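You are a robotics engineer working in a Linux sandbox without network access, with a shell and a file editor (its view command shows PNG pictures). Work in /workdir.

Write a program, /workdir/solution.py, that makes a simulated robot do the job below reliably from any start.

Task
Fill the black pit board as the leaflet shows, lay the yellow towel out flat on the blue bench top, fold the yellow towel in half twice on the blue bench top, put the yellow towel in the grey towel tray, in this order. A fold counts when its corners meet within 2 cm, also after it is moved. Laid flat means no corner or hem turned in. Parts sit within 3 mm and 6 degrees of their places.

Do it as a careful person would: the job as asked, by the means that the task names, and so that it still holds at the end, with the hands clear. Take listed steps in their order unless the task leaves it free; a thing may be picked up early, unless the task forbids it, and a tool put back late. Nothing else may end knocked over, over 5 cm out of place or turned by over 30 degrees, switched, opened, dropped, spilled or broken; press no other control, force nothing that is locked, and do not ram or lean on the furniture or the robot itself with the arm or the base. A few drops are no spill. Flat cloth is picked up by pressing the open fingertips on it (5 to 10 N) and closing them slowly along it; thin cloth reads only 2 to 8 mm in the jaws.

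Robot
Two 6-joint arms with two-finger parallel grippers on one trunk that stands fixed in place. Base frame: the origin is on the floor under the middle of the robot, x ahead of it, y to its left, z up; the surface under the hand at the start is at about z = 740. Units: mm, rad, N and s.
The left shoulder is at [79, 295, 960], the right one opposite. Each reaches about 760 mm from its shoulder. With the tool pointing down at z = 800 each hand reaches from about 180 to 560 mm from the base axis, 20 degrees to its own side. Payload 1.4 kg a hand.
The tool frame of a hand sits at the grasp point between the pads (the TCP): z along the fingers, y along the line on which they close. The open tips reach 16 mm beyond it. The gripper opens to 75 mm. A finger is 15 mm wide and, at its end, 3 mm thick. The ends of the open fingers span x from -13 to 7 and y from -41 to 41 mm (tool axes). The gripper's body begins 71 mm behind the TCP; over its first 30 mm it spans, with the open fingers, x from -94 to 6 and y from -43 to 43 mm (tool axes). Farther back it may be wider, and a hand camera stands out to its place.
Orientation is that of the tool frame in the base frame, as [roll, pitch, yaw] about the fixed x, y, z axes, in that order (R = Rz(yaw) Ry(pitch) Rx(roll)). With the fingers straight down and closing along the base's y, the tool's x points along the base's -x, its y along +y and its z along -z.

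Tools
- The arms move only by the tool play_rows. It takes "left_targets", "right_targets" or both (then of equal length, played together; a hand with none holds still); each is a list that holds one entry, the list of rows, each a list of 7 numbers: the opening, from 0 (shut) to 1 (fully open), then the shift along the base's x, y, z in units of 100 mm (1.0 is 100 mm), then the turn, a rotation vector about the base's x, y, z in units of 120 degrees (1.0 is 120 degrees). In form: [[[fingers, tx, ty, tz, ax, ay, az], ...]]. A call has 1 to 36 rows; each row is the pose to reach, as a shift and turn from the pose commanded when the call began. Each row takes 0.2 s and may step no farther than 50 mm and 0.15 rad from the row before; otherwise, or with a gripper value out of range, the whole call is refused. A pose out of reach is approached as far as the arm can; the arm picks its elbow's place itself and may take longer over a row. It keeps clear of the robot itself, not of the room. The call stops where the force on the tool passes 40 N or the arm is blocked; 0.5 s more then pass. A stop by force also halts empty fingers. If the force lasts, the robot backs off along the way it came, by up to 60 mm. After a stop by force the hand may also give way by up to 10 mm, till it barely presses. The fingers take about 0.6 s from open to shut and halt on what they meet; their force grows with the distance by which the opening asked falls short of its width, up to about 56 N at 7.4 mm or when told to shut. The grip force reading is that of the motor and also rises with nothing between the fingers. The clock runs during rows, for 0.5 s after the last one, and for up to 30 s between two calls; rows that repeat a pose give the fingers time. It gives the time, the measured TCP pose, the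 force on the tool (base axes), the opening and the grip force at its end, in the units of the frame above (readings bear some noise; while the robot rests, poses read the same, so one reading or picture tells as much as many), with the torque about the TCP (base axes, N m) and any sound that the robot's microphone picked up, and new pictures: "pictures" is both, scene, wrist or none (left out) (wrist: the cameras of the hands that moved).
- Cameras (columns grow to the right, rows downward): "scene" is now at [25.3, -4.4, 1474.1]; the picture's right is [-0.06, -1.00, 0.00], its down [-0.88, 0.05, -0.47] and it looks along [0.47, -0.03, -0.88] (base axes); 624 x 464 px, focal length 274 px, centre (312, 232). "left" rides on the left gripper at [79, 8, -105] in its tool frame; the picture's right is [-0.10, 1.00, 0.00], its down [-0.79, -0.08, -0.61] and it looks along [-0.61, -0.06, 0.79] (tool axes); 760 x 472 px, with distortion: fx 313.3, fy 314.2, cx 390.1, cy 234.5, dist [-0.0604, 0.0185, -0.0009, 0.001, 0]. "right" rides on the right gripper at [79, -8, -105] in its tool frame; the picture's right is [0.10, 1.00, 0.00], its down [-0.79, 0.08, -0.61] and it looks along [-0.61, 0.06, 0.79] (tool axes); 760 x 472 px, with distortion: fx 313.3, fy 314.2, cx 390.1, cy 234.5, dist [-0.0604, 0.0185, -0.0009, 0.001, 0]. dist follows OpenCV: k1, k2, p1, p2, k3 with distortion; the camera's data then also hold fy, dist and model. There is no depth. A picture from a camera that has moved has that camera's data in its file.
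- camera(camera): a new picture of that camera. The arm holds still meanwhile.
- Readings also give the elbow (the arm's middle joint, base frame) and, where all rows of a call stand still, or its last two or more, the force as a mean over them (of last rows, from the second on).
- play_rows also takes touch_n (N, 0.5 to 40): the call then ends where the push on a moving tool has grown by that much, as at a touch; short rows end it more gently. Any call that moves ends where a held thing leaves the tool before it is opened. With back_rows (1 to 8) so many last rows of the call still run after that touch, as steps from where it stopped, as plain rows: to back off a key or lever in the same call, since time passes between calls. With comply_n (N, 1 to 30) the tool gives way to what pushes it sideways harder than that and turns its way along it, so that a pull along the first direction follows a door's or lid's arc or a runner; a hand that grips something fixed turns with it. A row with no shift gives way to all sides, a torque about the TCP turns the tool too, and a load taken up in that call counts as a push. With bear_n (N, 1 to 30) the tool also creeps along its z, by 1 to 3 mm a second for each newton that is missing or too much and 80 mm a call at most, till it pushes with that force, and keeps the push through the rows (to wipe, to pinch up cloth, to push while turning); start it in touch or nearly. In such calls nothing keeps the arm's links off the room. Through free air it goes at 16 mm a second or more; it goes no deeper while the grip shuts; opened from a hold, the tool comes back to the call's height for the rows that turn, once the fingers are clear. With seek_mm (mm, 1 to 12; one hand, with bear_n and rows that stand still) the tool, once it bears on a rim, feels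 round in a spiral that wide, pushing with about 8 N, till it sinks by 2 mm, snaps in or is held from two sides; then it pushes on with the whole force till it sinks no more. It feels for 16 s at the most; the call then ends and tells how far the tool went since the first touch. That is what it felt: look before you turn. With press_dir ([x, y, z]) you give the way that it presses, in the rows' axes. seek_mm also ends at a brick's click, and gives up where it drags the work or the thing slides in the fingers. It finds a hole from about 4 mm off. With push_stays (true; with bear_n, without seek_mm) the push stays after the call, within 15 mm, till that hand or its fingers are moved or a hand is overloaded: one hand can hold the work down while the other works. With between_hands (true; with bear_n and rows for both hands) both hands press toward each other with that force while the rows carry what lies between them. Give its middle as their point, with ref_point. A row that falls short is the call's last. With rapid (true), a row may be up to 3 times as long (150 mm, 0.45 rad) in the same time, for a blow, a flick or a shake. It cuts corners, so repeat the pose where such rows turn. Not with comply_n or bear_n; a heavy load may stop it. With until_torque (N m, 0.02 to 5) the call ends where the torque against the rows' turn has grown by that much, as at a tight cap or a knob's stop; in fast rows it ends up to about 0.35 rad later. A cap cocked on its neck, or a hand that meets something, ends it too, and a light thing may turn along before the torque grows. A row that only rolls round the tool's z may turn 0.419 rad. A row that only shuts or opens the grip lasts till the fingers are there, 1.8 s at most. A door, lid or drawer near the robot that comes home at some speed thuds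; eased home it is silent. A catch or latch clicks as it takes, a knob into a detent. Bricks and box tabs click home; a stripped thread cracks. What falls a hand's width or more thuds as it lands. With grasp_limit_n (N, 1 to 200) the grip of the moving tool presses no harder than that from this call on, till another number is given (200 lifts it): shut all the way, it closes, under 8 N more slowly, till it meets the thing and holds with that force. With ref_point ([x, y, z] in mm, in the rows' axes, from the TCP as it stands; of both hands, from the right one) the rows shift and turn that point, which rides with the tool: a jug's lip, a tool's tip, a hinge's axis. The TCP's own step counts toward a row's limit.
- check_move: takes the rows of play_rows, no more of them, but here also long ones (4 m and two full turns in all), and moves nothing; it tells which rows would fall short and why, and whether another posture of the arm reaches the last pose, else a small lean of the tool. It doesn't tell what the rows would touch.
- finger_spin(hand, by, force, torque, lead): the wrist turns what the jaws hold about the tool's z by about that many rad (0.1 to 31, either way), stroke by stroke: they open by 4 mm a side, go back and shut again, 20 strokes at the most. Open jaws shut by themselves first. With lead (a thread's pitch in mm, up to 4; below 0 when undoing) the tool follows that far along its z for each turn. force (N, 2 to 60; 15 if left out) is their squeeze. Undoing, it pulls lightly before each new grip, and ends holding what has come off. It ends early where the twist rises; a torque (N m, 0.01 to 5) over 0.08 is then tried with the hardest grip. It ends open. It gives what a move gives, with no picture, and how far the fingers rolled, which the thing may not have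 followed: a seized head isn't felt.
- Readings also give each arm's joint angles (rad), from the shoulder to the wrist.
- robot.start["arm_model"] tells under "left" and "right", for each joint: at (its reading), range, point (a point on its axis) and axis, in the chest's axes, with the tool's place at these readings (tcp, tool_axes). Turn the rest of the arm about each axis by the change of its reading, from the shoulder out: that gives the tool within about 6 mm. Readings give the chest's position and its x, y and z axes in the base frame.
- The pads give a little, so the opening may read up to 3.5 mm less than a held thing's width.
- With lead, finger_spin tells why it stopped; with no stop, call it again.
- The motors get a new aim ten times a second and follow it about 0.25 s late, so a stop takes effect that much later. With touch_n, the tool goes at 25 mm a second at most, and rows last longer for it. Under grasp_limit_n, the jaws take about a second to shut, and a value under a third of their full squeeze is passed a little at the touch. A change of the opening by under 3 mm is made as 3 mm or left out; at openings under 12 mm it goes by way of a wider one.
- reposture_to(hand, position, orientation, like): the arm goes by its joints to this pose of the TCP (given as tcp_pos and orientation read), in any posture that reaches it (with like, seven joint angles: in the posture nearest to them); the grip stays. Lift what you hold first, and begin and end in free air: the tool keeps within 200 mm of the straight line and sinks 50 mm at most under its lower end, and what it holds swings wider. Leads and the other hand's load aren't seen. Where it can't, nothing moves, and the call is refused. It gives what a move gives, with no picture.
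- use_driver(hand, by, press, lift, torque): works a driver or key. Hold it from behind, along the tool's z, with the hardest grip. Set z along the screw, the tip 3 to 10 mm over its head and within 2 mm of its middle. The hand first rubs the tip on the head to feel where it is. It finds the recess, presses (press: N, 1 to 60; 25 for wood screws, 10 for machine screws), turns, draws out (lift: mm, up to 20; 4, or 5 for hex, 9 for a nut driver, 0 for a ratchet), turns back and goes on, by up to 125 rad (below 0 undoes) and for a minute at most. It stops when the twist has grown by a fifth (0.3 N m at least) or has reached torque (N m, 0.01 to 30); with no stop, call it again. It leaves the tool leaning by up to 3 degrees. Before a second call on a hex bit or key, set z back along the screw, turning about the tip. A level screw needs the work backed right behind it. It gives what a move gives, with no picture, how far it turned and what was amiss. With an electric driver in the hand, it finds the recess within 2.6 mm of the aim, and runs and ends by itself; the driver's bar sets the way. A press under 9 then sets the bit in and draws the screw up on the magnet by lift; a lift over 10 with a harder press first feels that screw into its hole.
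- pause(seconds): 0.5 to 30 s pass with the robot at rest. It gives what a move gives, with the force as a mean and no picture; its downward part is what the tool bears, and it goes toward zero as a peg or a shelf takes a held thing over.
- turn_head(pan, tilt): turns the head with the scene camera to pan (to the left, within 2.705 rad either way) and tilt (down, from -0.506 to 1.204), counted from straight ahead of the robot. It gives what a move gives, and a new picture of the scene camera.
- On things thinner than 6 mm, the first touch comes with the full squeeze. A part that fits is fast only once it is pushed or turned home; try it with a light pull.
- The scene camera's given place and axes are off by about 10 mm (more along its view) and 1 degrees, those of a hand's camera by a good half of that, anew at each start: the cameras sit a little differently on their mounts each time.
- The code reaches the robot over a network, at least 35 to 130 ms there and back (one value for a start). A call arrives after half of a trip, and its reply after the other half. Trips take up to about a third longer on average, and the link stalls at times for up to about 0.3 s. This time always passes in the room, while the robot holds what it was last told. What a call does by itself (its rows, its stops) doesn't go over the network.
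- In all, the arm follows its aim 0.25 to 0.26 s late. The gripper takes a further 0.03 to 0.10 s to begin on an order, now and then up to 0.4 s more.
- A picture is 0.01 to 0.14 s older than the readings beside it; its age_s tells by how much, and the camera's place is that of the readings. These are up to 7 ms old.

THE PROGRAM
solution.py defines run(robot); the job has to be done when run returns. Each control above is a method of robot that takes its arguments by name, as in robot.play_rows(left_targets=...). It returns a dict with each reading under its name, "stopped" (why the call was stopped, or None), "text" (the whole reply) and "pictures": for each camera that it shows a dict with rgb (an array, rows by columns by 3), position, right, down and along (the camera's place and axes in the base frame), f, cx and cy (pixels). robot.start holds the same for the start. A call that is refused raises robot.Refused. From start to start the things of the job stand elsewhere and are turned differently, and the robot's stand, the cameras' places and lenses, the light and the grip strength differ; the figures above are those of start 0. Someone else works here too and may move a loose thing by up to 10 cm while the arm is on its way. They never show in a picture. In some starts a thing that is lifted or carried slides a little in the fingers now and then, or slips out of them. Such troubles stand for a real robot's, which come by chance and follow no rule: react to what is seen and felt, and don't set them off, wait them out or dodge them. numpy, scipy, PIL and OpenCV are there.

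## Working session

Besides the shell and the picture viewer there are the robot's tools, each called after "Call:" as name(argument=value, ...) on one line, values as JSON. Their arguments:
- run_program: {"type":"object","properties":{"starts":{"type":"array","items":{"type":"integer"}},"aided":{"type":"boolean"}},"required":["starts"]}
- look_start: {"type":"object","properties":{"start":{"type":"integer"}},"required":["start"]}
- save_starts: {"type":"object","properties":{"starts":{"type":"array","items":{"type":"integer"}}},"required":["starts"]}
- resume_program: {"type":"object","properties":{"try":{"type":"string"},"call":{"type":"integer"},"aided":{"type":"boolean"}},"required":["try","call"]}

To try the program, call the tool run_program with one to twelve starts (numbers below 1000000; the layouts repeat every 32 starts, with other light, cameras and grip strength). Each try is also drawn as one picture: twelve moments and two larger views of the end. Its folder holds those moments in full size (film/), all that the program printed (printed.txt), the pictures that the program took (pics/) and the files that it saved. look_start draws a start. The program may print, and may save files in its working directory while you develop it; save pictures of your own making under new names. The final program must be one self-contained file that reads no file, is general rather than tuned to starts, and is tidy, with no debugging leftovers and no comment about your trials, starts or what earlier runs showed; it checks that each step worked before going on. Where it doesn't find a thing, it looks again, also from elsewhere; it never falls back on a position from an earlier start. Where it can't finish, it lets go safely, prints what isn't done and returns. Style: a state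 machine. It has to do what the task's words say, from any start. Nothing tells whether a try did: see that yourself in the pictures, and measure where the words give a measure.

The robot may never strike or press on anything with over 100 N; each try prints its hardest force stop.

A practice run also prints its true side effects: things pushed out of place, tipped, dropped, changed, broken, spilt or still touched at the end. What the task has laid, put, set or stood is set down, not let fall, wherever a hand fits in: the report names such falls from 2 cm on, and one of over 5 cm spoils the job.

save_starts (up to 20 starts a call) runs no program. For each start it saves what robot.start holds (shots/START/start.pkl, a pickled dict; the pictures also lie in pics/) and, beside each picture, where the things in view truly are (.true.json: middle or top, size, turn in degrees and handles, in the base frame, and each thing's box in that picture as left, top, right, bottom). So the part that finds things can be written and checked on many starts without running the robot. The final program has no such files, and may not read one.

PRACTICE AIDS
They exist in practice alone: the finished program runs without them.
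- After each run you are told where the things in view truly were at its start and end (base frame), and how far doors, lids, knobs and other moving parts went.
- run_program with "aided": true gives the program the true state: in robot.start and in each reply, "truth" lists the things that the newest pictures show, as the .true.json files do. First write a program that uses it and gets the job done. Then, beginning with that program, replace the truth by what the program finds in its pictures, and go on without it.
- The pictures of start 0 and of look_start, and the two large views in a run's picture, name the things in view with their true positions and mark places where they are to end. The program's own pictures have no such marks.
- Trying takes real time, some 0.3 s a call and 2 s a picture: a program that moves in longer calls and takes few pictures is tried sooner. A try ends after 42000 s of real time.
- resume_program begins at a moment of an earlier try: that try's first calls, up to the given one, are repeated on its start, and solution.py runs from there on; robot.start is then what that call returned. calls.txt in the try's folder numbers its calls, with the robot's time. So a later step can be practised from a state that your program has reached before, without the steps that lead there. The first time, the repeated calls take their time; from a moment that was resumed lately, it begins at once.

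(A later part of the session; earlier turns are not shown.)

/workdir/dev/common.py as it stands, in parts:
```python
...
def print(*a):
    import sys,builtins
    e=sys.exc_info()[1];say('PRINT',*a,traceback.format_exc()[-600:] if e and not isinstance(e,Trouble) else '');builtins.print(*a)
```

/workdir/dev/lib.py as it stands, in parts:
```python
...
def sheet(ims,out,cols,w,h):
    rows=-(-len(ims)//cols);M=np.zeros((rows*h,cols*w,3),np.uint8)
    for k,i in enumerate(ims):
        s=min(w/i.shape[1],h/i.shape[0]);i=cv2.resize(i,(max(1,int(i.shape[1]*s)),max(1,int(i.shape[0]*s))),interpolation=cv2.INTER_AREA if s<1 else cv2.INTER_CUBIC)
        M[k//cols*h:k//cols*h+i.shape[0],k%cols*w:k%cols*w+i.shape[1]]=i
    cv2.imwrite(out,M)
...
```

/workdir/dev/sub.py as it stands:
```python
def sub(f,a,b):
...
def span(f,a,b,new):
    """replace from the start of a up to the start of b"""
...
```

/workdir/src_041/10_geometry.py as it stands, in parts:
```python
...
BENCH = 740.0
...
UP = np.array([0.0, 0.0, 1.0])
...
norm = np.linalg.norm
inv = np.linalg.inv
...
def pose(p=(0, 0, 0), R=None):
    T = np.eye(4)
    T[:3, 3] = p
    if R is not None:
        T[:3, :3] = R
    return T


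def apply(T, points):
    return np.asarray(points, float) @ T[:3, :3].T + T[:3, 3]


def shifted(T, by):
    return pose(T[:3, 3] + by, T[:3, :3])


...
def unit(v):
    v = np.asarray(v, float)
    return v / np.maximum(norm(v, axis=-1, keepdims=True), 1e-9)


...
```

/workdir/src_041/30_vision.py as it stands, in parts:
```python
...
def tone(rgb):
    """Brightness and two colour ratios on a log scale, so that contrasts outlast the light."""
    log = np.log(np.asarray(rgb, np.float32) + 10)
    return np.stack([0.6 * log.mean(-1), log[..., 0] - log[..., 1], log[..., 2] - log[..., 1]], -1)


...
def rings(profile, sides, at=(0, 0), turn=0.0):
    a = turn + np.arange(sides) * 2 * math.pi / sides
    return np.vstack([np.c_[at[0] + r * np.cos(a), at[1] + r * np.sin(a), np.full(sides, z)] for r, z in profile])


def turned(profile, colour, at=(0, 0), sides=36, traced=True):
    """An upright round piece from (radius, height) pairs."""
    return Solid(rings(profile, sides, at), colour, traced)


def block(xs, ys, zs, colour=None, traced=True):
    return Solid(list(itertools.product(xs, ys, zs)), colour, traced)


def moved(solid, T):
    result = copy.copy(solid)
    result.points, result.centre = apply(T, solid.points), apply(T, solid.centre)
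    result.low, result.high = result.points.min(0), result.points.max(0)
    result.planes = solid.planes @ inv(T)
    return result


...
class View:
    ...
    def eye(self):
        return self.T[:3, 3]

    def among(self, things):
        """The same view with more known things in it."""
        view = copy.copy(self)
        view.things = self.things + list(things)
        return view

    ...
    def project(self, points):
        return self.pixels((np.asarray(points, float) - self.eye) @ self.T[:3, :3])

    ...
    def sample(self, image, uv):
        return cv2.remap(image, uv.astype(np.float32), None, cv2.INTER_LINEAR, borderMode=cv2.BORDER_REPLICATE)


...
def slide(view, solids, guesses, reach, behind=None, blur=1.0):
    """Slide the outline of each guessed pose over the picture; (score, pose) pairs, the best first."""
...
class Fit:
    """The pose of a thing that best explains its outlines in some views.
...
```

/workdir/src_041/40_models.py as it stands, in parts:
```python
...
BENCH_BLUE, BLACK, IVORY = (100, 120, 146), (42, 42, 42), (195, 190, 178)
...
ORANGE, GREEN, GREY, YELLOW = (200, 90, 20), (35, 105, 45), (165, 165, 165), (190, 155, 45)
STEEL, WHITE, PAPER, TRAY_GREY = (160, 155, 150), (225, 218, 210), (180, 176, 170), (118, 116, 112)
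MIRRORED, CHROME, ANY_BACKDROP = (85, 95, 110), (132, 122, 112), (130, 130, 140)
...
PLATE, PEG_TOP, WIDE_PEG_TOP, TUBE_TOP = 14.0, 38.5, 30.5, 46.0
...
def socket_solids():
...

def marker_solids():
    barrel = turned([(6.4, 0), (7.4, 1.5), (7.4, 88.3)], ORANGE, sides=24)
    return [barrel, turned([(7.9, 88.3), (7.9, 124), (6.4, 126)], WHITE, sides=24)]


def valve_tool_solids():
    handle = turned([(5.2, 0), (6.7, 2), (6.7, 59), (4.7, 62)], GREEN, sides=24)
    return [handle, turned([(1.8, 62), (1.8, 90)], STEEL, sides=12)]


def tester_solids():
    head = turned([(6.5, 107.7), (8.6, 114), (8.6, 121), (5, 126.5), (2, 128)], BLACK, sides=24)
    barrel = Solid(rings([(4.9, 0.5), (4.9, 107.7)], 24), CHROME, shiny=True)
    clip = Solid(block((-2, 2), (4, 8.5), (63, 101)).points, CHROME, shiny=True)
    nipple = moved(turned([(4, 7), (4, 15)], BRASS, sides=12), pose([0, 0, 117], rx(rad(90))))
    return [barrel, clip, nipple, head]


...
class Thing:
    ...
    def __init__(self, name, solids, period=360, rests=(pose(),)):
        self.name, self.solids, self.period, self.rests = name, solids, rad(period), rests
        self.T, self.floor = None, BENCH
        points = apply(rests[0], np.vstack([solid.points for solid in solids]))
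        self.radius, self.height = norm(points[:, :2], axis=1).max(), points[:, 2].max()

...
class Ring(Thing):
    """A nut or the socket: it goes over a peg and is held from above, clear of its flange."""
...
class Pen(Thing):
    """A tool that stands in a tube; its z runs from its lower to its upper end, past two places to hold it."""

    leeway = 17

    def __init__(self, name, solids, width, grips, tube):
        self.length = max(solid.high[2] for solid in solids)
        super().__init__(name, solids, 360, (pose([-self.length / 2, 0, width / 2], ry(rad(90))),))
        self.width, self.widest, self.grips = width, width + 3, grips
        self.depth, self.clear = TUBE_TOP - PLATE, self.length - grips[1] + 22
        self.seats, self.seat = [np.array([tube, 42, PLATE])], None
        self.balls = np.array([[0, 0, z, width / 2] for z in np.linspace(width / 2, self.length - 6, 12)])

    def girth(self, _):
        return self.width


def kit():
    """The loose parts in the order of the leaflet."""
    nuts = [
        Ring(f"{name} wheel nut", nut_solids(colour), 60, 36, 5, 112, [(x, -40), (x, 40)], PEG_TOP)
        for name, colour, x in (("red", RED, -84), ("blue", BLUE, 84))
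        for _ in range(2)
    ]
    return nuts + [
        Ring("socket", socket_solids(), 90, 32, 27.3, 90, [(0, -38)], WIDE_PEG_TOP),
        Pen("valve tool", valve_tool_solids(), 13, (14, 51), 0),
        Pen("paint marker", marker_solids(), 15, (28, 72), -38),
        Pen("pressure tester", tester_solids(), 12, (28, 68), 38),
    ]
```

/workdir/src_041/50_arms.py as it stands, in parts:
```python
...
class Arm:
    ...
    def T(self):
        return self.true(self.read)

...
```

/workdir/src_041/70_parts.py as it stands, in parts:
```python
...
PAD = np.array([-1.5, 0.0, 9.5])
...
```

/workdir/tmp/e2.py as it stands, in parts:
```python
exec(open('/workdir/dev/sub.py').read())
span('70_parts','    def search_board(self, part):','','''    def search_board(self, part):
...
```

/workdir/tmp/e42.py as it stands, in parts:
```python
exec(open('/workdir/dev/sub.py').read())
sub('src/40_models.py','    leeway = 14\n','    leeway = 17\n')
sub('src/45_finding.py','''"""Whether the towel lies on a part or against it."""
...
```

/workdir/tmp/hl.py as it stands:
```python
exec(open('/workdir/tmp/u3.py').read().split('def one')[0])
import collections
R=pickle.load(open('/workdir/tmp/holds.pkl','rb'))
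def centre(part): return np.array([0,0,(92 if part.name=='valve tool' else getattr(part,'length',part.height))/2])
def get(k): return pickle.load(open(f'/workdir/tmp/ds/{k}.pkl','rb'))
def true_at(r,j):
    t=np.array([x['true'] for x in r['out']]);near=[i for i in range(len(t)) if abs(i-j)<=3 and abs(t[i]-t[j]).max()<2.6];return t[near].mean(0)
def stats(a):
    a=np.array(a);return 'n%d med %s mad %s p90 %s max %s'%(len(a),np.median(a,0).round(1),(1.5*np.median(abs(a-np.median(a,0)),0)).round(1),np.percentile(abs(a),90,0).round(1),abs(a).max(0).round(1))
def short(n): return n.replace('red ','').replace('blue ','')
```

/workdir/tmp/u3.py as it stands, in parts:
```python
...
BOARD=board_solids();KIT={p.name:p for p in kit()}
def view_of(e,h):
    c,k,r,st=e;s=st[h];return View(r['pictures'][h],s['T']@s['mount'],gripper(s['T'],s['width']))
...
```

View /workdir/tmp/a.png

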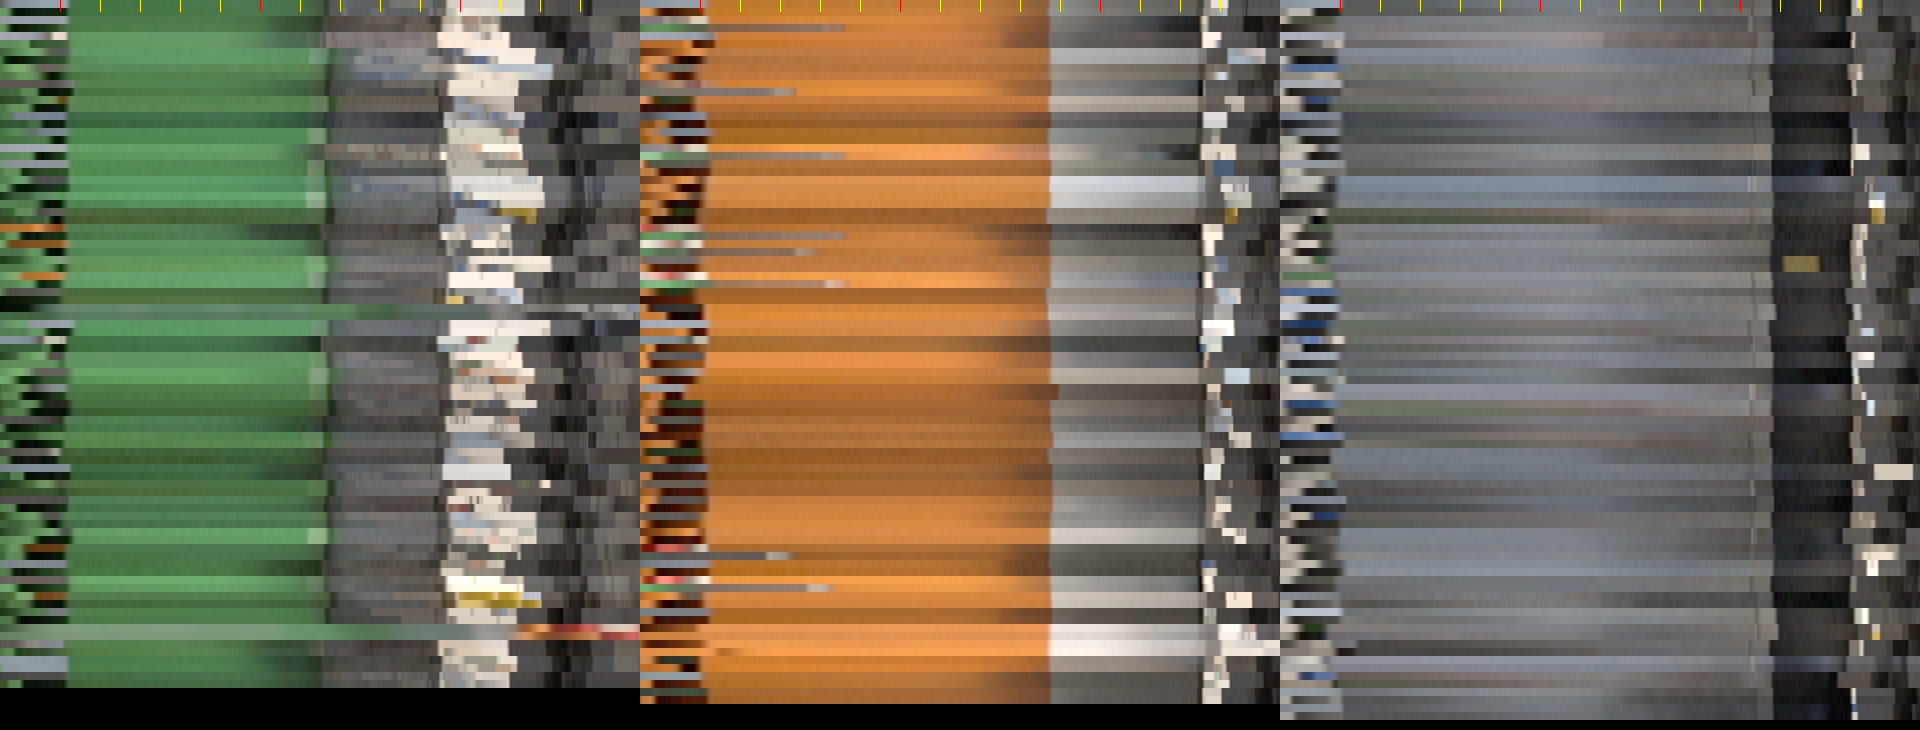

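```bash
cd /workdir; cat > tmp/v4.py <<'E'
exec(open('/workdir/tmp/hl.py').read())
MARKS={'valve tool':((6.5,1.5),(1.8,63),tone(GREEN)-tone((70,70,72))),'paint marker':((7.4,1.5),(7.7,87.6),tone(ORANGE)-tone(WHITE)),'pressure tester':((5,0),(6.5,107.2),tone(CHROME)-tone(BLACK))}
def steps(view,T,mark,front,reach):
    rise=np.arange(reach,-reach,-.25);pts=(mark[1]+rise)[:,None,None]*UP+front*mark[0]+np.linspace(-1.5,1.5,5)[:,None]*np.cross(UP,front)
    t=view.sample(view.tones,view.project(apply(T,pts))).mean(1)
    return pts[:,2],t
def marks(view,part,T,thr=.05):
    foot,joint,con=MARKS[part.name];front=unit(apply(inv(T),view.eye)*[1,1,0])
    p,t=steps(view,T,foot,front,28);d=norm(gaussian_filter1d(t,3,axis=0,order=1),axis=1)*8
    pk=np.flatnonzero((d==maximum_filter1d(d,9))&(d>thr));a=p[pk[0]] if len(pk) else None
    p,t=steps(view,T,joint,front,17);s=gaussian_filter1d(t,2,axis=0,order=1)@unit(con)*8;b=p[s.argmax()]
    return a,b,front,(d[pk[0]] if len(pk) else 0,s.max())
def solve(view,part,T,R_,a,b,front):
    foot,joint,con=MARKS[part.name];A=[];B=[]
    for seen,m in((a,foot),(b,joint)):
        ray=unit(apply(T,seen)-view.eye);n=unit(np.cross(ray,R_[:,1]));A.append(n@R_[:,[0,2]]);B.append(n@T[:3,:3]@(seen-front*m[0]-UP*m[1]))
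    A=np.array(A);x=np.linalg.solve(A.T@A/.4**2+np.eye(2)/25,A.T@B/.4**2);return np.array([x[0],0,x[1]])
def one(k):
    r=R[k];D=get(k);h=r['hand'];part=KIT[r['name']];H0=D['L'][r['out'][0]['n']][3][h]['hold'];out=[]
    for j,o in enumerate(r['out']):
        e=D['L'][o['n']];v=view_of(e,h);G=e[3][h]['T'];Ht=shifted(H0,true_at(r,j)-apply(H0,centre(part)));side=np.cross([0,1,0],o['up'])
        row=dict(k=k,j=j,n=o['n'],prior=(H0[:3,3]-Ht[:3,3])@side,tilt=o['tilt'],height=apply(inv(o['board']),(G@Ht)[:3,3])[2]-46)
        for thr in(.04,.07,.12):
            a,b,front,q=marks(v,part,G@H0,thr)
            if a is None: row[thr]=None;continue
            d=solve(v,part,G@H0,G[:3,:3],a,b,front);err=H0[:3,3]+d-Ht[:3,3];row[thr]=(err@side,err@o['up'],*q,d@side,d@o['up'])
        out.append(row)
    return out
if __name__=='__main__':
    ks=[k for k,r in R.items() if r['over'] and r['out'] and isinstance(KIT[r['name']],Pen)]
    with Pool(2) as p: O=sum(p.map(one,ks),[])
    pickle.dump(O,open('/workdir/tmp/v4.pkl','wb'))
    for name in MARKS:
        rows=[o for o in O if R[o['k']]['name']==name and o['tilt']<4];print(name,'prior',stats([[o['prior']] for o in rows]))
        for thr in(.04,.07,.12):
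            a=np.array([o[thr][:2] for o in rows if o[thr]]);print('  ',thr,stats(a),'bad',(abs(a[:,0]-np.median(a[:,0]))>3).mean().round(2),'none',sum(not o[thr] for o in rows))
E
python tmp/v4.py
```

```text
valve tool prior n245 med [0.4] mad [2.8] p90 [4.9] max [6.6]
   0.04 n245 med [ 4.5 -2.7] mad [10.1  9.3] p90 [59.2 32.8] max [93.8 59.7] bad 0.91 none 0
   0.07 n232 med [-1.1  1.2] mad [2. 2.] p90 [7.8 9.4] max [62.  54.9] bad 0.24 none 13
   0.12 n225 med [-1.4  1.5] mad [1.4 1.7] p90 [5.1 7.8] max [ 8.6 11.5] bad 0.15 none 20
paint marker prior n196 med [1.1] mad [1.6] p90 [4.] max [9.1]
   0.04 n196 med [23.1 -9.7] mad [28.6 12.9] p90 [46.6 22.6] max [55.1 34.6] bad 0.95 none 0
   0.07 n196 med [-0.2 -0.3] mad [2.9 1.6] p90 [36.9 14.3] max [55.1 31.1] bad 0.34 none 0
   0.12 n192 med [-0.5  0.2] mad [2.2 1.1] p90 [30.4  7. ] max [55.1 18.9] bad 0.24 none 4
pressure tester prior n270 med [-0.3] mad [4.1] p90 [6.1] max [8.]
   0.04 n270 med [-2.   2.2] mad [2.3 1.6] p90 [13.8  6.8] max [39.9 16.7] bad 0.22 none 0
   0.07 n270 med [-2.6  2.4] mad [1.8 1.3] p90 [4.7 3.9] max [22.  16.7] bad 0.14 none 0
   0.12 n270 med [-2.9  2.4] mad [2.1 1.3] p90 [6.7 4.7] max [20.1 16.8] bad 0.21 none 0
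```

```bash
cd /workdir; cat > tmp/v5.py <<'E'
exec(open('/workdir/tmp/v4.py').read().split('def one')[0])
def one(k):
    r=R[k];D=get(k);h=r['hand'];part=KIT[r['name']];H0=D['L'][r['out'][0]['n']][3][h]['hold'];out=[]
    for j,o in enumerate(r['out']):
        e=D['L'][o['n']];v=view_of(e,h);G=e[3][h]['T'];Ht=shifted(H0,true_at(r,j)-apply(H0,centre(part)));T=G@Ht
        foot,joint,con=MARKS[part.name];front=unit(apply(inv(T),v.eye)*[1,1,0])
        pf,tf=steps(v,T,foot,front,30);pj,tj=steps(v,T,joint,front,17)
        out.append(dict(k=k,j=j,name=part.name,tilt=o['tilt'],tf=tf,tj=tj,height=apply(inv(o['board']),T[:3,3])[2]-46,dt=np.degrees(H0[:3,2]@np.cross([0,1,0],o['up'])),lean=np.degrees(np.arctan2(H0[0,2],-H0[2,2]))))
    return out
if __name__=='__main__':
    ks=[k for k,r in R.items() if r['over'] and r['out'] and isinstance(KIT[r['name']],Pen)]
    with Pool(2) as p: O=sum(p.map(one,ks),[])
    pickle.dump(O,open('/workdir/tmp/v5.pkl','wb'));ims=[]
    for name in MARKS:
        rows=sorted([o for o in O if o['name']==name and o['tilt']<4],key=lambda o:o['height'])
        a=np.array([norm(gaussian_filter1d(o['tf'],3,axis=0,order=1),axis=1)*8 for o in rows]);ims.append(cv2.applyColorMap(np.clip(a*600,0,255).astype(np.uint8),cv2.COLORMAP_INFERNO).repeat(3,0).repeat(2,1))
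        j=np.array([17-.25*(gaussian_filter1d(o['tj'],2,axis=0,order=1)@MARKS[name][2]).argmax() for o in rows]);print(name,'joint',stats(j[:,None]),'leans',np.percentile([o['lean'] for o in rows],[0,10,50,90,100]).round(),'h',np.percentile([o['height'] for o in rows],[10,30,50,70,90]).round())
    sheet(ims,'/workdir/tmp/a.png',3,490,820)
E
python tmp/v5.py
```

```text
valve tool joint n245 med [0.8] mad [0.8] p90 [4.2] max [6.2] leans [-40. -30. -20. -10.  20.] h [ 2.  4.  8. 14. 38.]
paint marker joint n196 med [-0.2] mad [0.4] p90 [0.8] max [1.2] leans [-40. -30. -20. -10. -10.] h [ 4.  8. 11. 17. 41.]
pressure tester joint n270 med [1.5] mad [0.4] p90 [2.] max [13.] leans [-40. -31. -20. -10. -10.] h [ 2.  6.  9. 16. 39.]
```

View /workdir/tmp/a.png

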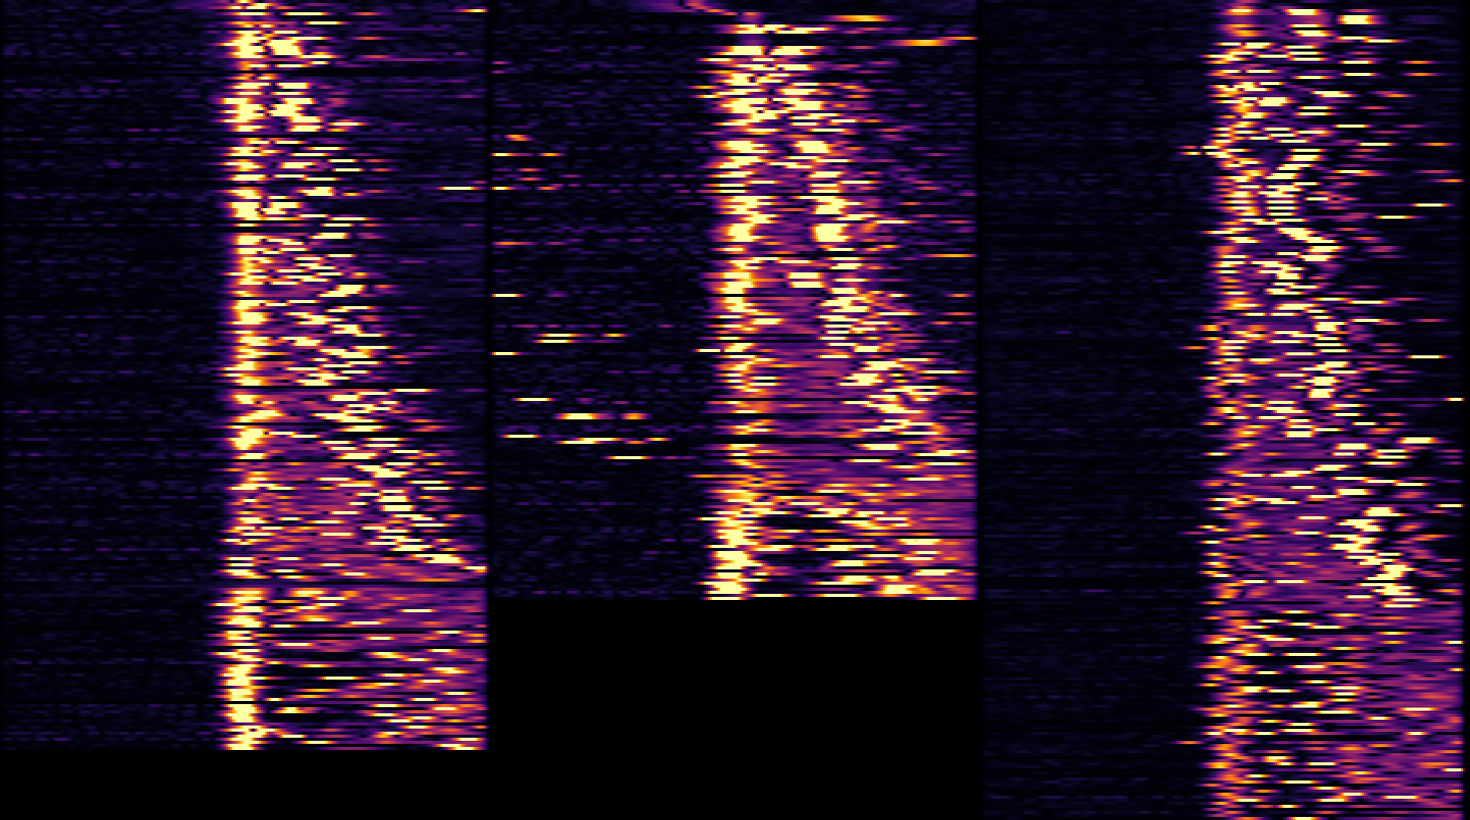

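```bash
cd /workdir; cat > tmp/v6.py <<'E'
exec(open('/workdir/tmp/hl.py').read())
name='socket';part=KIT[name];ks=[k for k,r in R.items() if r['name']==name and r['out'] and not r['over']];ims=[];rows=[]
for k in ks:
    r=R[k];D=get(k);h=r['hand'];L=D['L'];j=min(2,len(r['out'])-1);o=r['out'][j];e=L[o['n']];v=view_of(e,h);G=e[3][h]['T']
    H=L[D['pick']+1][3][h]['hold'];H=shifted(H,true_at(r,j)-apply(H,centre(part)));T=G@H;lean=np.degrees(np.arctan2(H[0,2],-H[2,2]))
    sc=4;im=cv2.resize(v.rgb[...,::-1].astype(np.uint8),None,fx=sc,fy=sc,interpolation=cv2.INTER_CUBIC)
    for p in v.project(apply(T,rings([(25,0),(25,27.3),(16,42)],24))): cv2.circle(im,tuple(np.round(((p+.5)*sc-.5)*4).astype(int).tolist()),6,(0,255,0),-1,cv2.LINE_AA,2)
    im=cv2.getRectSubPix(im,(520,700),tuple(v.project(apply(T,[0,0,21]))*sc))[::-1,::-1].copy();cv2.putText(im,'%d'%round(lean),(5,35),0,1.2,(0,255,255),2);ims.append((lean,im))
ims.sort(key=lambda a:a[0]);print([round(l) for l,_ in ims])
sheet([ims[i][1] for i in np.linspace(0,len(ims)-1,10).astype(int)],'/workdir/tmp/a.png',5,390,525)
E
python tmp/v6.py
```

```text
[-40, -40, -40, -40, -30, -30, -30, -30, -30, -30, -30, -30, -30, -29, -21, -20, -20, -20, -20, -20, -20, -20, -20, -20, -20, -20, -20, -20, -20, -20, -20, -20, -20, -20, -20, -19, -10, -10, -10, -10, -10, -10, -10, -10, -10, -10, -10, -10, -10]
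```

View /workdir/tmp/a.png

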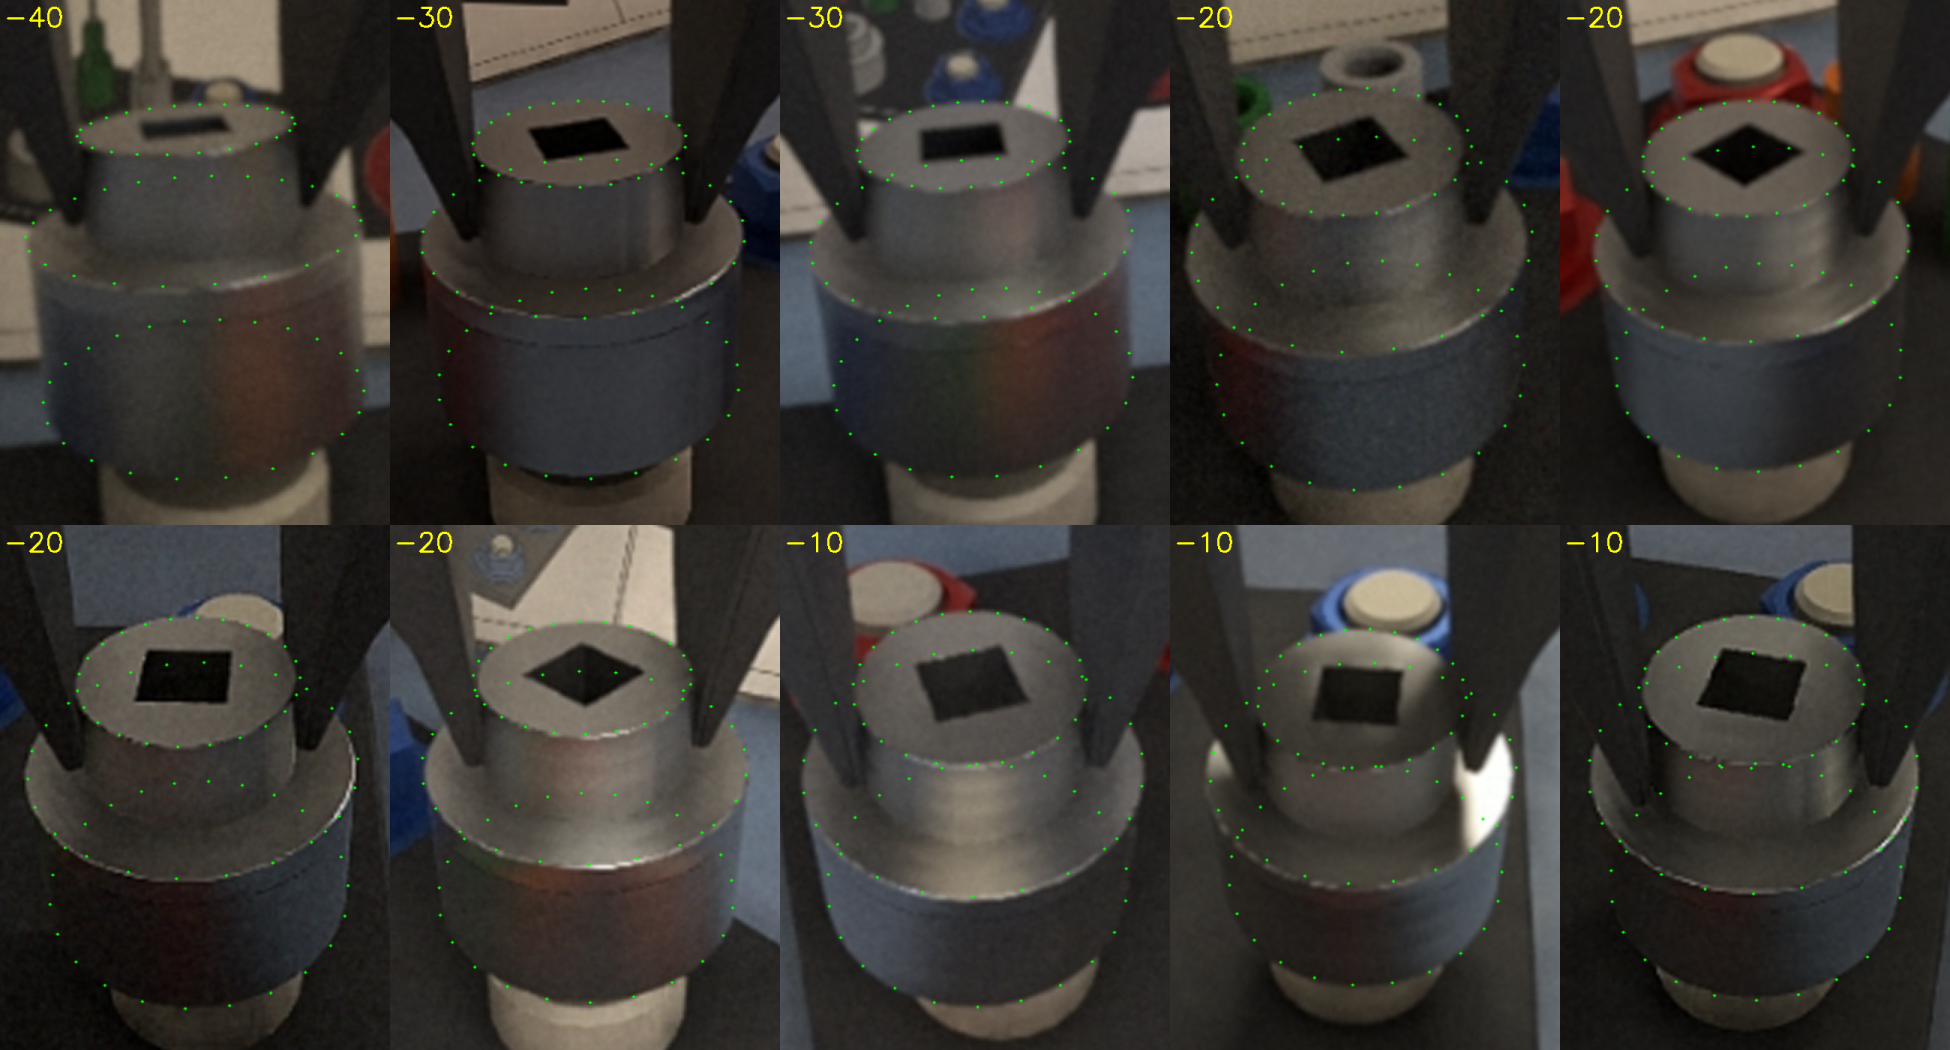

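```bash
cd /workdir; cat > tmp/v7.py <<'E'
exec(open('/workdir/tmp/hl.py').read())
def sock(z,r=24.9,low=True):
    return [turned([(24.9,-0.1),(24.9,0)],STEEL),turned([(25,0),(25,z-.3)],MIRRORED,traced=False),turned([(r,z-.3),(r,z)],STEEL),turned([(16,z),(16,42)],STEEL),block((-6.3,6.3),(-6.3,6.3),(42,42.2),(20,20,20))]
def sock2(z):
    return [turned([(24.9,0),(24.9,z-.3)],MIRRORED),turned([(24.9,z-.3),(24.9,z)],STEEL),turned([(16,z),(16,41.8)],(120,120,122)),turned([(15.9,41.8),(15.9,42)],STEEL),block((-6.3,6.3),(-6.3,6.3),(42,42.2),(20,20,20))]
def est(view,solids,G,H,tilt=.5,sp=4):
    pad=G@pose(PAD);S=[moved(s,pose(-PAD)@H) for s in solids]
    ray=unit(apply(inv(pad),view.eye)*[1,0,1])
    tries=[T for _,T in slide(view,S,[pad@pose(ray*d) for d in(0,-7,7)],44,BENCH_BLUE)[:1]]
    fits=[Fit([view],S,pose(T[:3,3],pad[:3,:3]),[sp,.5,sp,.5,tilt,2],pad,(6,4,3,2,2),BENCH_BLUE) for T in [pad]+tries]
    f=max(fits,key=lambda f:f.count)
    return inv(G)@f.T@pose(-PAD)@H,f.share,f.count,fits[0].count
V={'socket':{'cur':KIT['socket'].solids,'z26.6':sock(26.6),'z26':sock(26),'b26.6':sock2(26.6),'b27.3':sock2(27.3)}}
def one(k):
    r=R[k];D=get(k);h=r['hand'];part=KIT[r['name']];H0=D['L'][D['pick']+1][3][h]['hold'];out=[]
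    for j,o in enumerate(r['out'][:6]):
        e=D['L'][o['n']];v=view_of(e,h).among([(BOARD,o['board'])]);G=e[3][h]['T'];side=np.cross([0,1,0],o['up']);t=true_at(r,j)
        f=lambda H:((apply(H,centre(part))-t)@side,(apply(H,centre(part))-t)@o['up'])
        row=dict(k=k,j=j,name=short(r['name']),tilt=o['tilt'],prior=f(H0),lean=-np.degrees(np.arctan2(H0[0,2],-H0[2,2])),online=f(D['L'][o['n']+1][3][h]['hold']) if o['n']+1 in D['L'] else (0,0))
        for nm,S in V.get(r['name'],{'cur':part.solids}).items():
            H,*q=est(v,S,G,H0);row[nm]=(*f(H),*q)
        out.append(row)
    return out
if __name__=='__main__':
    ks=[k for k,r in R.items() if not r['over'] and r['out'] and isinstance(KIT[r['name']],Ring)];ks=[k for i,k in enumerate(ks) if R[k]['name']=='socket' or i%2]
    with Pool(2) as p: O=sum(p.map(one,ks),[])
    pickle.dump(O,open('/workdir/tmp/v7.pkl','wb'))
    for name in('socket','wheel nut'):
        for lab,sel in(('still',lambda o:norm(o['prior'])<3.5),('slid',lambda o:norm(o['prior'])>=3.5)):
            rows=[o for o in O if o['name']==name and o['tilt']<4 and sel(o)]
            for v in['prior','online',*V.get(name,['cur'])]: print(name[:4],lab,v.ljust(7),stats([o[v][:3] for o in rows]))
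E
time python tmp/v7.py
```

```text
sock still prior   n226 med [-0.5  0.1] mad [0.7 0.6] p90 [1.6 0.9] max [3.4 1.7]
sock still online  n226 med [-1.1  0.5] mad [0.6 0.3] p90 [2.7 0.9] max [5.8 1.8]
sock still cur     n226 med [-1.   0.5  0.9] mad [0.5 0.4 0.1] p90 [2. 1. 1.] max [4.7 1.8 1. ]
sock still z26.6   n226 med [ 0.1 -0.1  0.9] mad [0.5 0.4 0.1] p90 [1.2 0.7 1. ] max [5.6 1.3 1. ]
sock still z26     n226 med [ 1.4 -0.8  0.8] mad [0.8 0.6 0.1] p90 [2.7 1.3 0.9] max [5.8 1.8 1. ]
sock still b26.6   n226 med [-0.1  0.1  0.8] mad [0.4 0.4 0.1] p90 [0.8 0.7 0.8] max [2.4 4.  0.9]
sock still b27.3   n226 med [-0.4  0.3  0.8] mad [0.4 0.5 0.1] p90 [1.1 0.8 0.8] max [3.7 3.1 0.9]
sock slid prior   n6 med [-0.6  4. ] mad [2.3 4.4] p90 [3.6 6.9] max [3.6 6.9]
sock slid online  n6 med [-1.2  0.7] mad [0.3 0.1] p90 [3.7 0.8] max [3.8 0.8]
sock slid cur     n6 med [-1.2  0.7  0.8] mad [0.1 0.4 0.2] p90 [1.7 1.2 0.9] max [1.9 1.6 0.9]
sock slid z26.6   n6 med [-0.3  0.3  0.8] mad [0.6 0.2 0.2] p90 [2.  0.8 1. ] max [3.2 1.1 1. ]
sock slid z26     n6 med [ 1.2 -0.2  0.7] mad [1.9 0.2 0.2] p90 [3.8 0.4 0.9] max [5.  0.4 0.9]
sock slid b26.6   n6 med [-0.6  0.4  0.7] mad [0.1 0.1 0. ] p90 [0.7 0.5 0.8] max [0.7 0.5 0.8]
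sock slid b27.3   n6 med [-0.7  0.4  0.7] mad [0.3 0.4 0.1] p90 [1.  1.9 0.8] max [1.  3.1 0.8]
whee still prior   n391 med [ 0.2 -0.5] mad [0.8 0.5] p90 [1.6 1.4] max [3.  3.4]
whee still online  n391 med [ 0.5 -0.6] mad [0.9 0.4] p90 [1.9 1.5] max [3.1 3.1]
whee still cur     n391 med [ 0.6 -0.7  0.9] mad [0.8 0.4 0.1] p90 [2.  1.3 1. ] max [4.  3.9 1. ]
whee slid prior   n36 med [-8.5 -1.1] mad [4.4 1.3] p90 [11.5  2.8] max [14.8  3.6]
whee slid online  n36 med [ 0.4 -0.9] mad [1.7 1.2] p90 [11.4  1.9] max [11.5  3.8]
whee slid cur     n36 med [ 0.1 -0.3  0.9] mad [1.3 0.8 0.1] p90 [2.2 1.3 1. ] max [3.3 2.3 1. ]
real	0m47.899s
user	1m32.402s
sys	0m1.118s
```

```bash
cd /workdir; cat dev/sub.py; cat > tmp/e1.py <<'E'
exec(open('/workdir/dev/sub.py').read())
sub('40_models','''def marker_solids():''','''def held_socket_solids():
    """The socket from close by, where its mirroring sides show against the board."""
    sides = [turned([(24.9, 0), (24.9, 26.3)], MIRRORED), turned([(16, 26.6), (16, 41.8)], TRAY_GREY)]
    tops = [turned([(24.9, 26.3), (24.9, 26.6)], STEEL), turned([(15.9, 41.8), (15.9, 42)], STEEL)]
    return sides + tops + socket_solids()[-1:]


def marker_solids():''')
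sub('40_models','''        self.T, self.floor = None, BENCH
        points''','''        self.held_solids, self.T, self.floor = solids, None, BENCH
        points''')
sub('40_models','''    """A tool that stands in a tube; its z runs from its lower to its upper end, past two places to hold it."""
''','''    """A tool that stands in a tube; its z runs from its lower to its upper end, past two places to hold it.

    Its marks are the (radius, height) of its lower rim and of the joint where one colour gives way to another.
    """
''')
sub('40_models','''width, grips, tube):''','''width, grips, tube, marks, colours):''')
sub('40_models','''        self.seats, self.seat = [np.array([tube, 42, PLATE])], None
''','''        self.seats, self.seat = [np.array([tube, 42, PLATE])], None
        self.marks, self.contrast = marks, unit(tone(colours[0]) - tone(colours[1]))
''')
span('40_models','''    return nuts + [''','''(28, 68), 38),
    ]''','''    socket = Ring("socket", socket_solids(), 90, 32, 27.3, 90, [(0, -38)], WIDE_PEG_TOP)
    socket.held_solids = held_socket_solids()
    pens = [
        Pen("valve tool", valve_tool_solids(), 13, (14, 51), 0, ((6.5, 1.3), (1.8, 63.8)), (GREEN, (60, 60, 62))),
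        Pen("paint marker", marker_solids(), 15, (28, 72), -38, ((7.4, 1.2), (7.7, 87.4)), (ORANGE, WHITE)),
        Pen("pressure tester", tester_solids(), 12, (28, 68), 38, ((5, -0.2), (6.5, 108.7)), (CHROME, BLACK)),
    ]
    return [*nuts, socket, *pens]''')
E
echo
```

```text
def sub(f,a,b):
    f='/workdir/'+(f if '.' in f else 'src/'+f+'.py');s=open(f).read();assert s.count(a)==1,(f,s.count(a),a);open(f,'w').write(s.replace(a,b))
def span(f,a,b,new):
    """replace from the start of a up to the start of b"""
    f='/workdir/'+(f if '.' in f else 'src/'+f+'.py');s=open(f).read();assert s.count(a)==1,(f,s.count(a),a);i=s.index(a);j=s.index(b,i+1) if b else len(s);open(f,'w').write(s[:i]+new+s[j:])
```

```bash
cd /workdir; cat src/45_finding.py | sed -n 1,140p
```

```text
# ---------------------------------------------------------------- finding things on the bench

TONE_WEIGHTS = np.array([0.7, 1.0, 1.0], np.float32)


def unhidden(view, things):
    """The mask of the pixels in which none of the things stands before the bench."""
    v, u = np.mgrid[1 : view.size[1] : 3, 1 : view.size[0] : 3]
    rays = view.rays(np.dstack([u, v])).reshape(-1, 3)
    free = (np.isinf(first_hit(things, view.eye, rays)[0]) & (rays[:, 2] < -0.2)).reshape(u.shape)
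    free = cv2.erode(free.astype(np.float32), np.ones((3, 3)))
    return cv2.resize(free, tuple(view.size), interpolation=cv2.INTER_LINEAR)


def bench_tone(view, free):
    """The tone of the bench top in this picture."""
    grid = np.mgrid[300:820:8, -460:420:8, 0:1].reshape(3, -1).T + [0, 0, BENCH]
    uv = view.project(grid)
    uv = uv[view.shows(uv) & ((grid - view.eye) @ view.T[:3, 2] > 30)].round().astype(int)
    tones = view.tones[uv[:, 1], uv[:, 0]][free[uv[:, 1], uv[:, 0]] > 0.5]
    blueness = tones[:, 2] - tones[:, 1]
    if len(tones) < 50:
        return tone(BENCH_BLUE)
    return np.median(tones[abs(blueness - np.percentile(blueness, 85)) < 0.06], axis=0)


class Plan:
    """What a picture shows of a level rectangle, seen from straight above: x runs down the rows, y along them."""

    def __init__(self, view, low, high, z, cell):
        self.low, self.z, self.cell = np.array(low[:2], float), z, cell
        x, y = np.mgrid[low[0] : high[0] : cell, low[1] : high[1] : cell]
        self.points = np.dstack([x, y, np.full(x.shape, z)])
        self.uv = view.project(self.points)
        self.seen = view.shows(self.uv, 1) & ((self.points - view.eye) @ view.T[:3, 2] > 30)
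        self.view = view

    def of(self, image):
        return self.view.sample(image, self.uv)

    def point(self, row, column):
        return np.r_[self.low + self.cell * np.array([row, column]), self.z]


def stencil(thing, turn, cell):
    """How a thing differs from its floor when seen from above, and the cells that count."""
    n = int(thing.radius / cell) + 4
    x, y = np.mgrid[-n : n + 1, -n : n + 1] * cell
    eye = np.array([0, 0, BENCH + 5000])
    rays = unit(np.dstack([x, y, np.full(x.shape, BENCH)]).reshape(-1, 3) - eye)
    tones = first_hit([(thing.solids, thing.at([0, 0], turn))], eye, rays)[2].reshape(x.shape + (3,))
    window = cv2.dilate((~np.isnan(tones[..., 0])).astype(np.float32), np.ones((5, 5)))
    difference = np.nan_to_num(tones - tone(BLACK if thing.is_on_plate() else BENCH_BLUE)).astype(np.float32) * TONE_WEIGHTS
    return cv2.GaussianBlur(difference, (0, 0), 0.8), window


def likely_spots(view, thing, free, low, high, count=4):
    """Resting poses at which the colours match a thing's; (score, pose) pairs, the best first."""
    cell = 6.0 if thing.radius > 100 else 3.0
    rim = thing.radius + 5 * cell
    plan = Plan(view, np.array(low[:2]) - rim, np.array(high[:2]) + rim, thing.floor + thing.height / 2, cell)
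    towel = cv2.dilate(cv2.erode(yellow(view).astype(np.float32), np.ones((5, 5))), np.ones((11, 11)))
    valid = (plan.of(free * (towel < 0.5)) > 0.5) * plan.seen.astype(np.float32)
    backdrop = np.median(view.tones[free > 0.5], axis=0) if thing.is_on_plate() else bench_tone(view, free)
    found = (plan.of(view.tones) - backdrop).astype(np.float32) * TONE_WEIGHTS * valid[..., None]
    power = (found**2).sum(2)
    turns = [0.0] if thing.radius < 30 else np.arange(0, thing.period - 0.01, rad(10))
    scores = []
    for turn in turns:
        wanted, window = stencil(thing, turn, cell)
        own = (wanted**2).sum(2)
        common = cv2.matchTemplate(found, wanted, cv2.TM_CCORR)
        total = cv2.matchTemplate(np.dstack([power, valid]), np.dstack([window, own]), cv2.TM_CCORR)
        scores.append(2 * common / (total + 0.3 * own.sum()))
    best, which = np.max(scores, axis=0), np.argmax(scores, axis=0)
    half, spots = len(window) // 2, []
    for _ in range(count):
        row, column = np.unravel_index(best.argmax(), best.shape)
        if best[row, column] > 0.25:
            spots.append((best[row, column], thing.at(plan.point(row + half, column + half), turns[which[row, column]])))
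        cv2.circle(best, (int(column), int(row)), int(min(thing.radius * 1.5, 50) / cell), 0, -1)
    return spots


def merit(fit):
    return fit.share * math.sqrt(fit.count)


def fit_at_rest(view, thing, rest, place, turns, count):
    """Fit a thing in one of its resting poses near a place, starting from the best `count` of some turns."""
    solids, centre, fits = [moved(solid, rest) for solid in thing.solids], thing.middle(rest), []
    reach = min(60, (32 if isinstance(thing, Pen) else 14) * view.focal[0] / norm(place - view.eye))
    feet = [pose(place, rz(turn)) for turn in turns]
    for _, foot in slide(view, solids, feet, reach, BENCH_BLUE)[:count] or [(0, feet[0])]:
        middle = view.on_plane(view.project(apply(foot, centre)), thing.floor + centre[2])
        start = pose(at_height(middle, thing.floor), rz(bearing(foot[:3, 0])))
        spread = [15, 15, 1 if isinstance(thing, Pen) else 2, 0.7, 0.7, 15]
        fits.append(Fit([view], solids, start, spread, reaches=(6, 4, 3, 2), behind=BENCH_BLUE))
        fits[-1].T = fits[-1].T @ rest
    return max(fits, key=merit)


def resting_fit(view, thing, T):
    """Fit a thing that rests near T; a pen may lie the other way round, a ring may have fallen over."""
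    (place, turn), usual, near = thing.spot(T), thing.rests[0], np.radians([0, -4, 4])
    if isinstance(thing, Pen):
        ways = [(place, turn)] + [(place - shift * level(turn), turn + math.pi) for shift in (0, 28)]
        return max((fit_at_rest(view, thing, usual, p, t + near, 2) for p, t in ways), key=merit)
    if not isinstance(thing, Ring):
        return fit_at_rest(view, thing, usual, place, turn + near, 3)
    turns = turn + np.arange(0, thing.period - 0.01, rad(15))
    upright = fit_at_rest(view, thing, usual, place, turns, 3)
    if upright.share > 0.85 and thing.rest(T) is usual:
        return upright
    ways = zip(thing.rests[1:], (turns, turn + np.radians(range(0, 360, 20))))
    fallen = max((fit_at_rest(view, thing, rest, place, turns, 3) for rest, turns in ways), key=merit)
    return fallen if fallen.share > 0.65 and fallen.count > 25 and merit(fallen) > 1.1 * merit(upright) else upright


def deck_offset(view):
    """How far from its place the robot's deck shows. The bench's edge can pass for its rim, but lies farther out."""
    spread, reaches = [15, 12, 0.1, 0.03, 0.03, 0.03], (10, 8, 5, 3, 2)
    guesses = itertools.product((0, -25, 25), ((110, 110, 110), (40, 25, 20)))
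    fits = [Fit([view], DECK, pose([x, 0, 0]), spread, pose(), reaches, floor) for x, floor in guesses]
    fits = [fit for fit in fits if fit.count > 35]
    if not fits:
        return np.zeros(3)
    nearest, clearest = min(fits, key=lambda fit: fit.T[0, 3] - fit.count / 30), max(fits, key=lambda fit: fit.count)
    return np.array([nearest.T[0, 3], clearest.T[1, 3], 0])


class Scene:
    """What is known of the bench and the things on it."""

    def __init__(self):
        self.bench, self.leaflet = Thing("bench", BENCH_TOP), Thing("leaflet", leaflet_solids())
        self.board, self.tray = Thing("pit board", board_solids()), Thing("tray", tray_solids(), 180)
        self.towel, self.heap, self.parts = None, None, kit()
        self.tray_home, self.tray_touched = None, False
```

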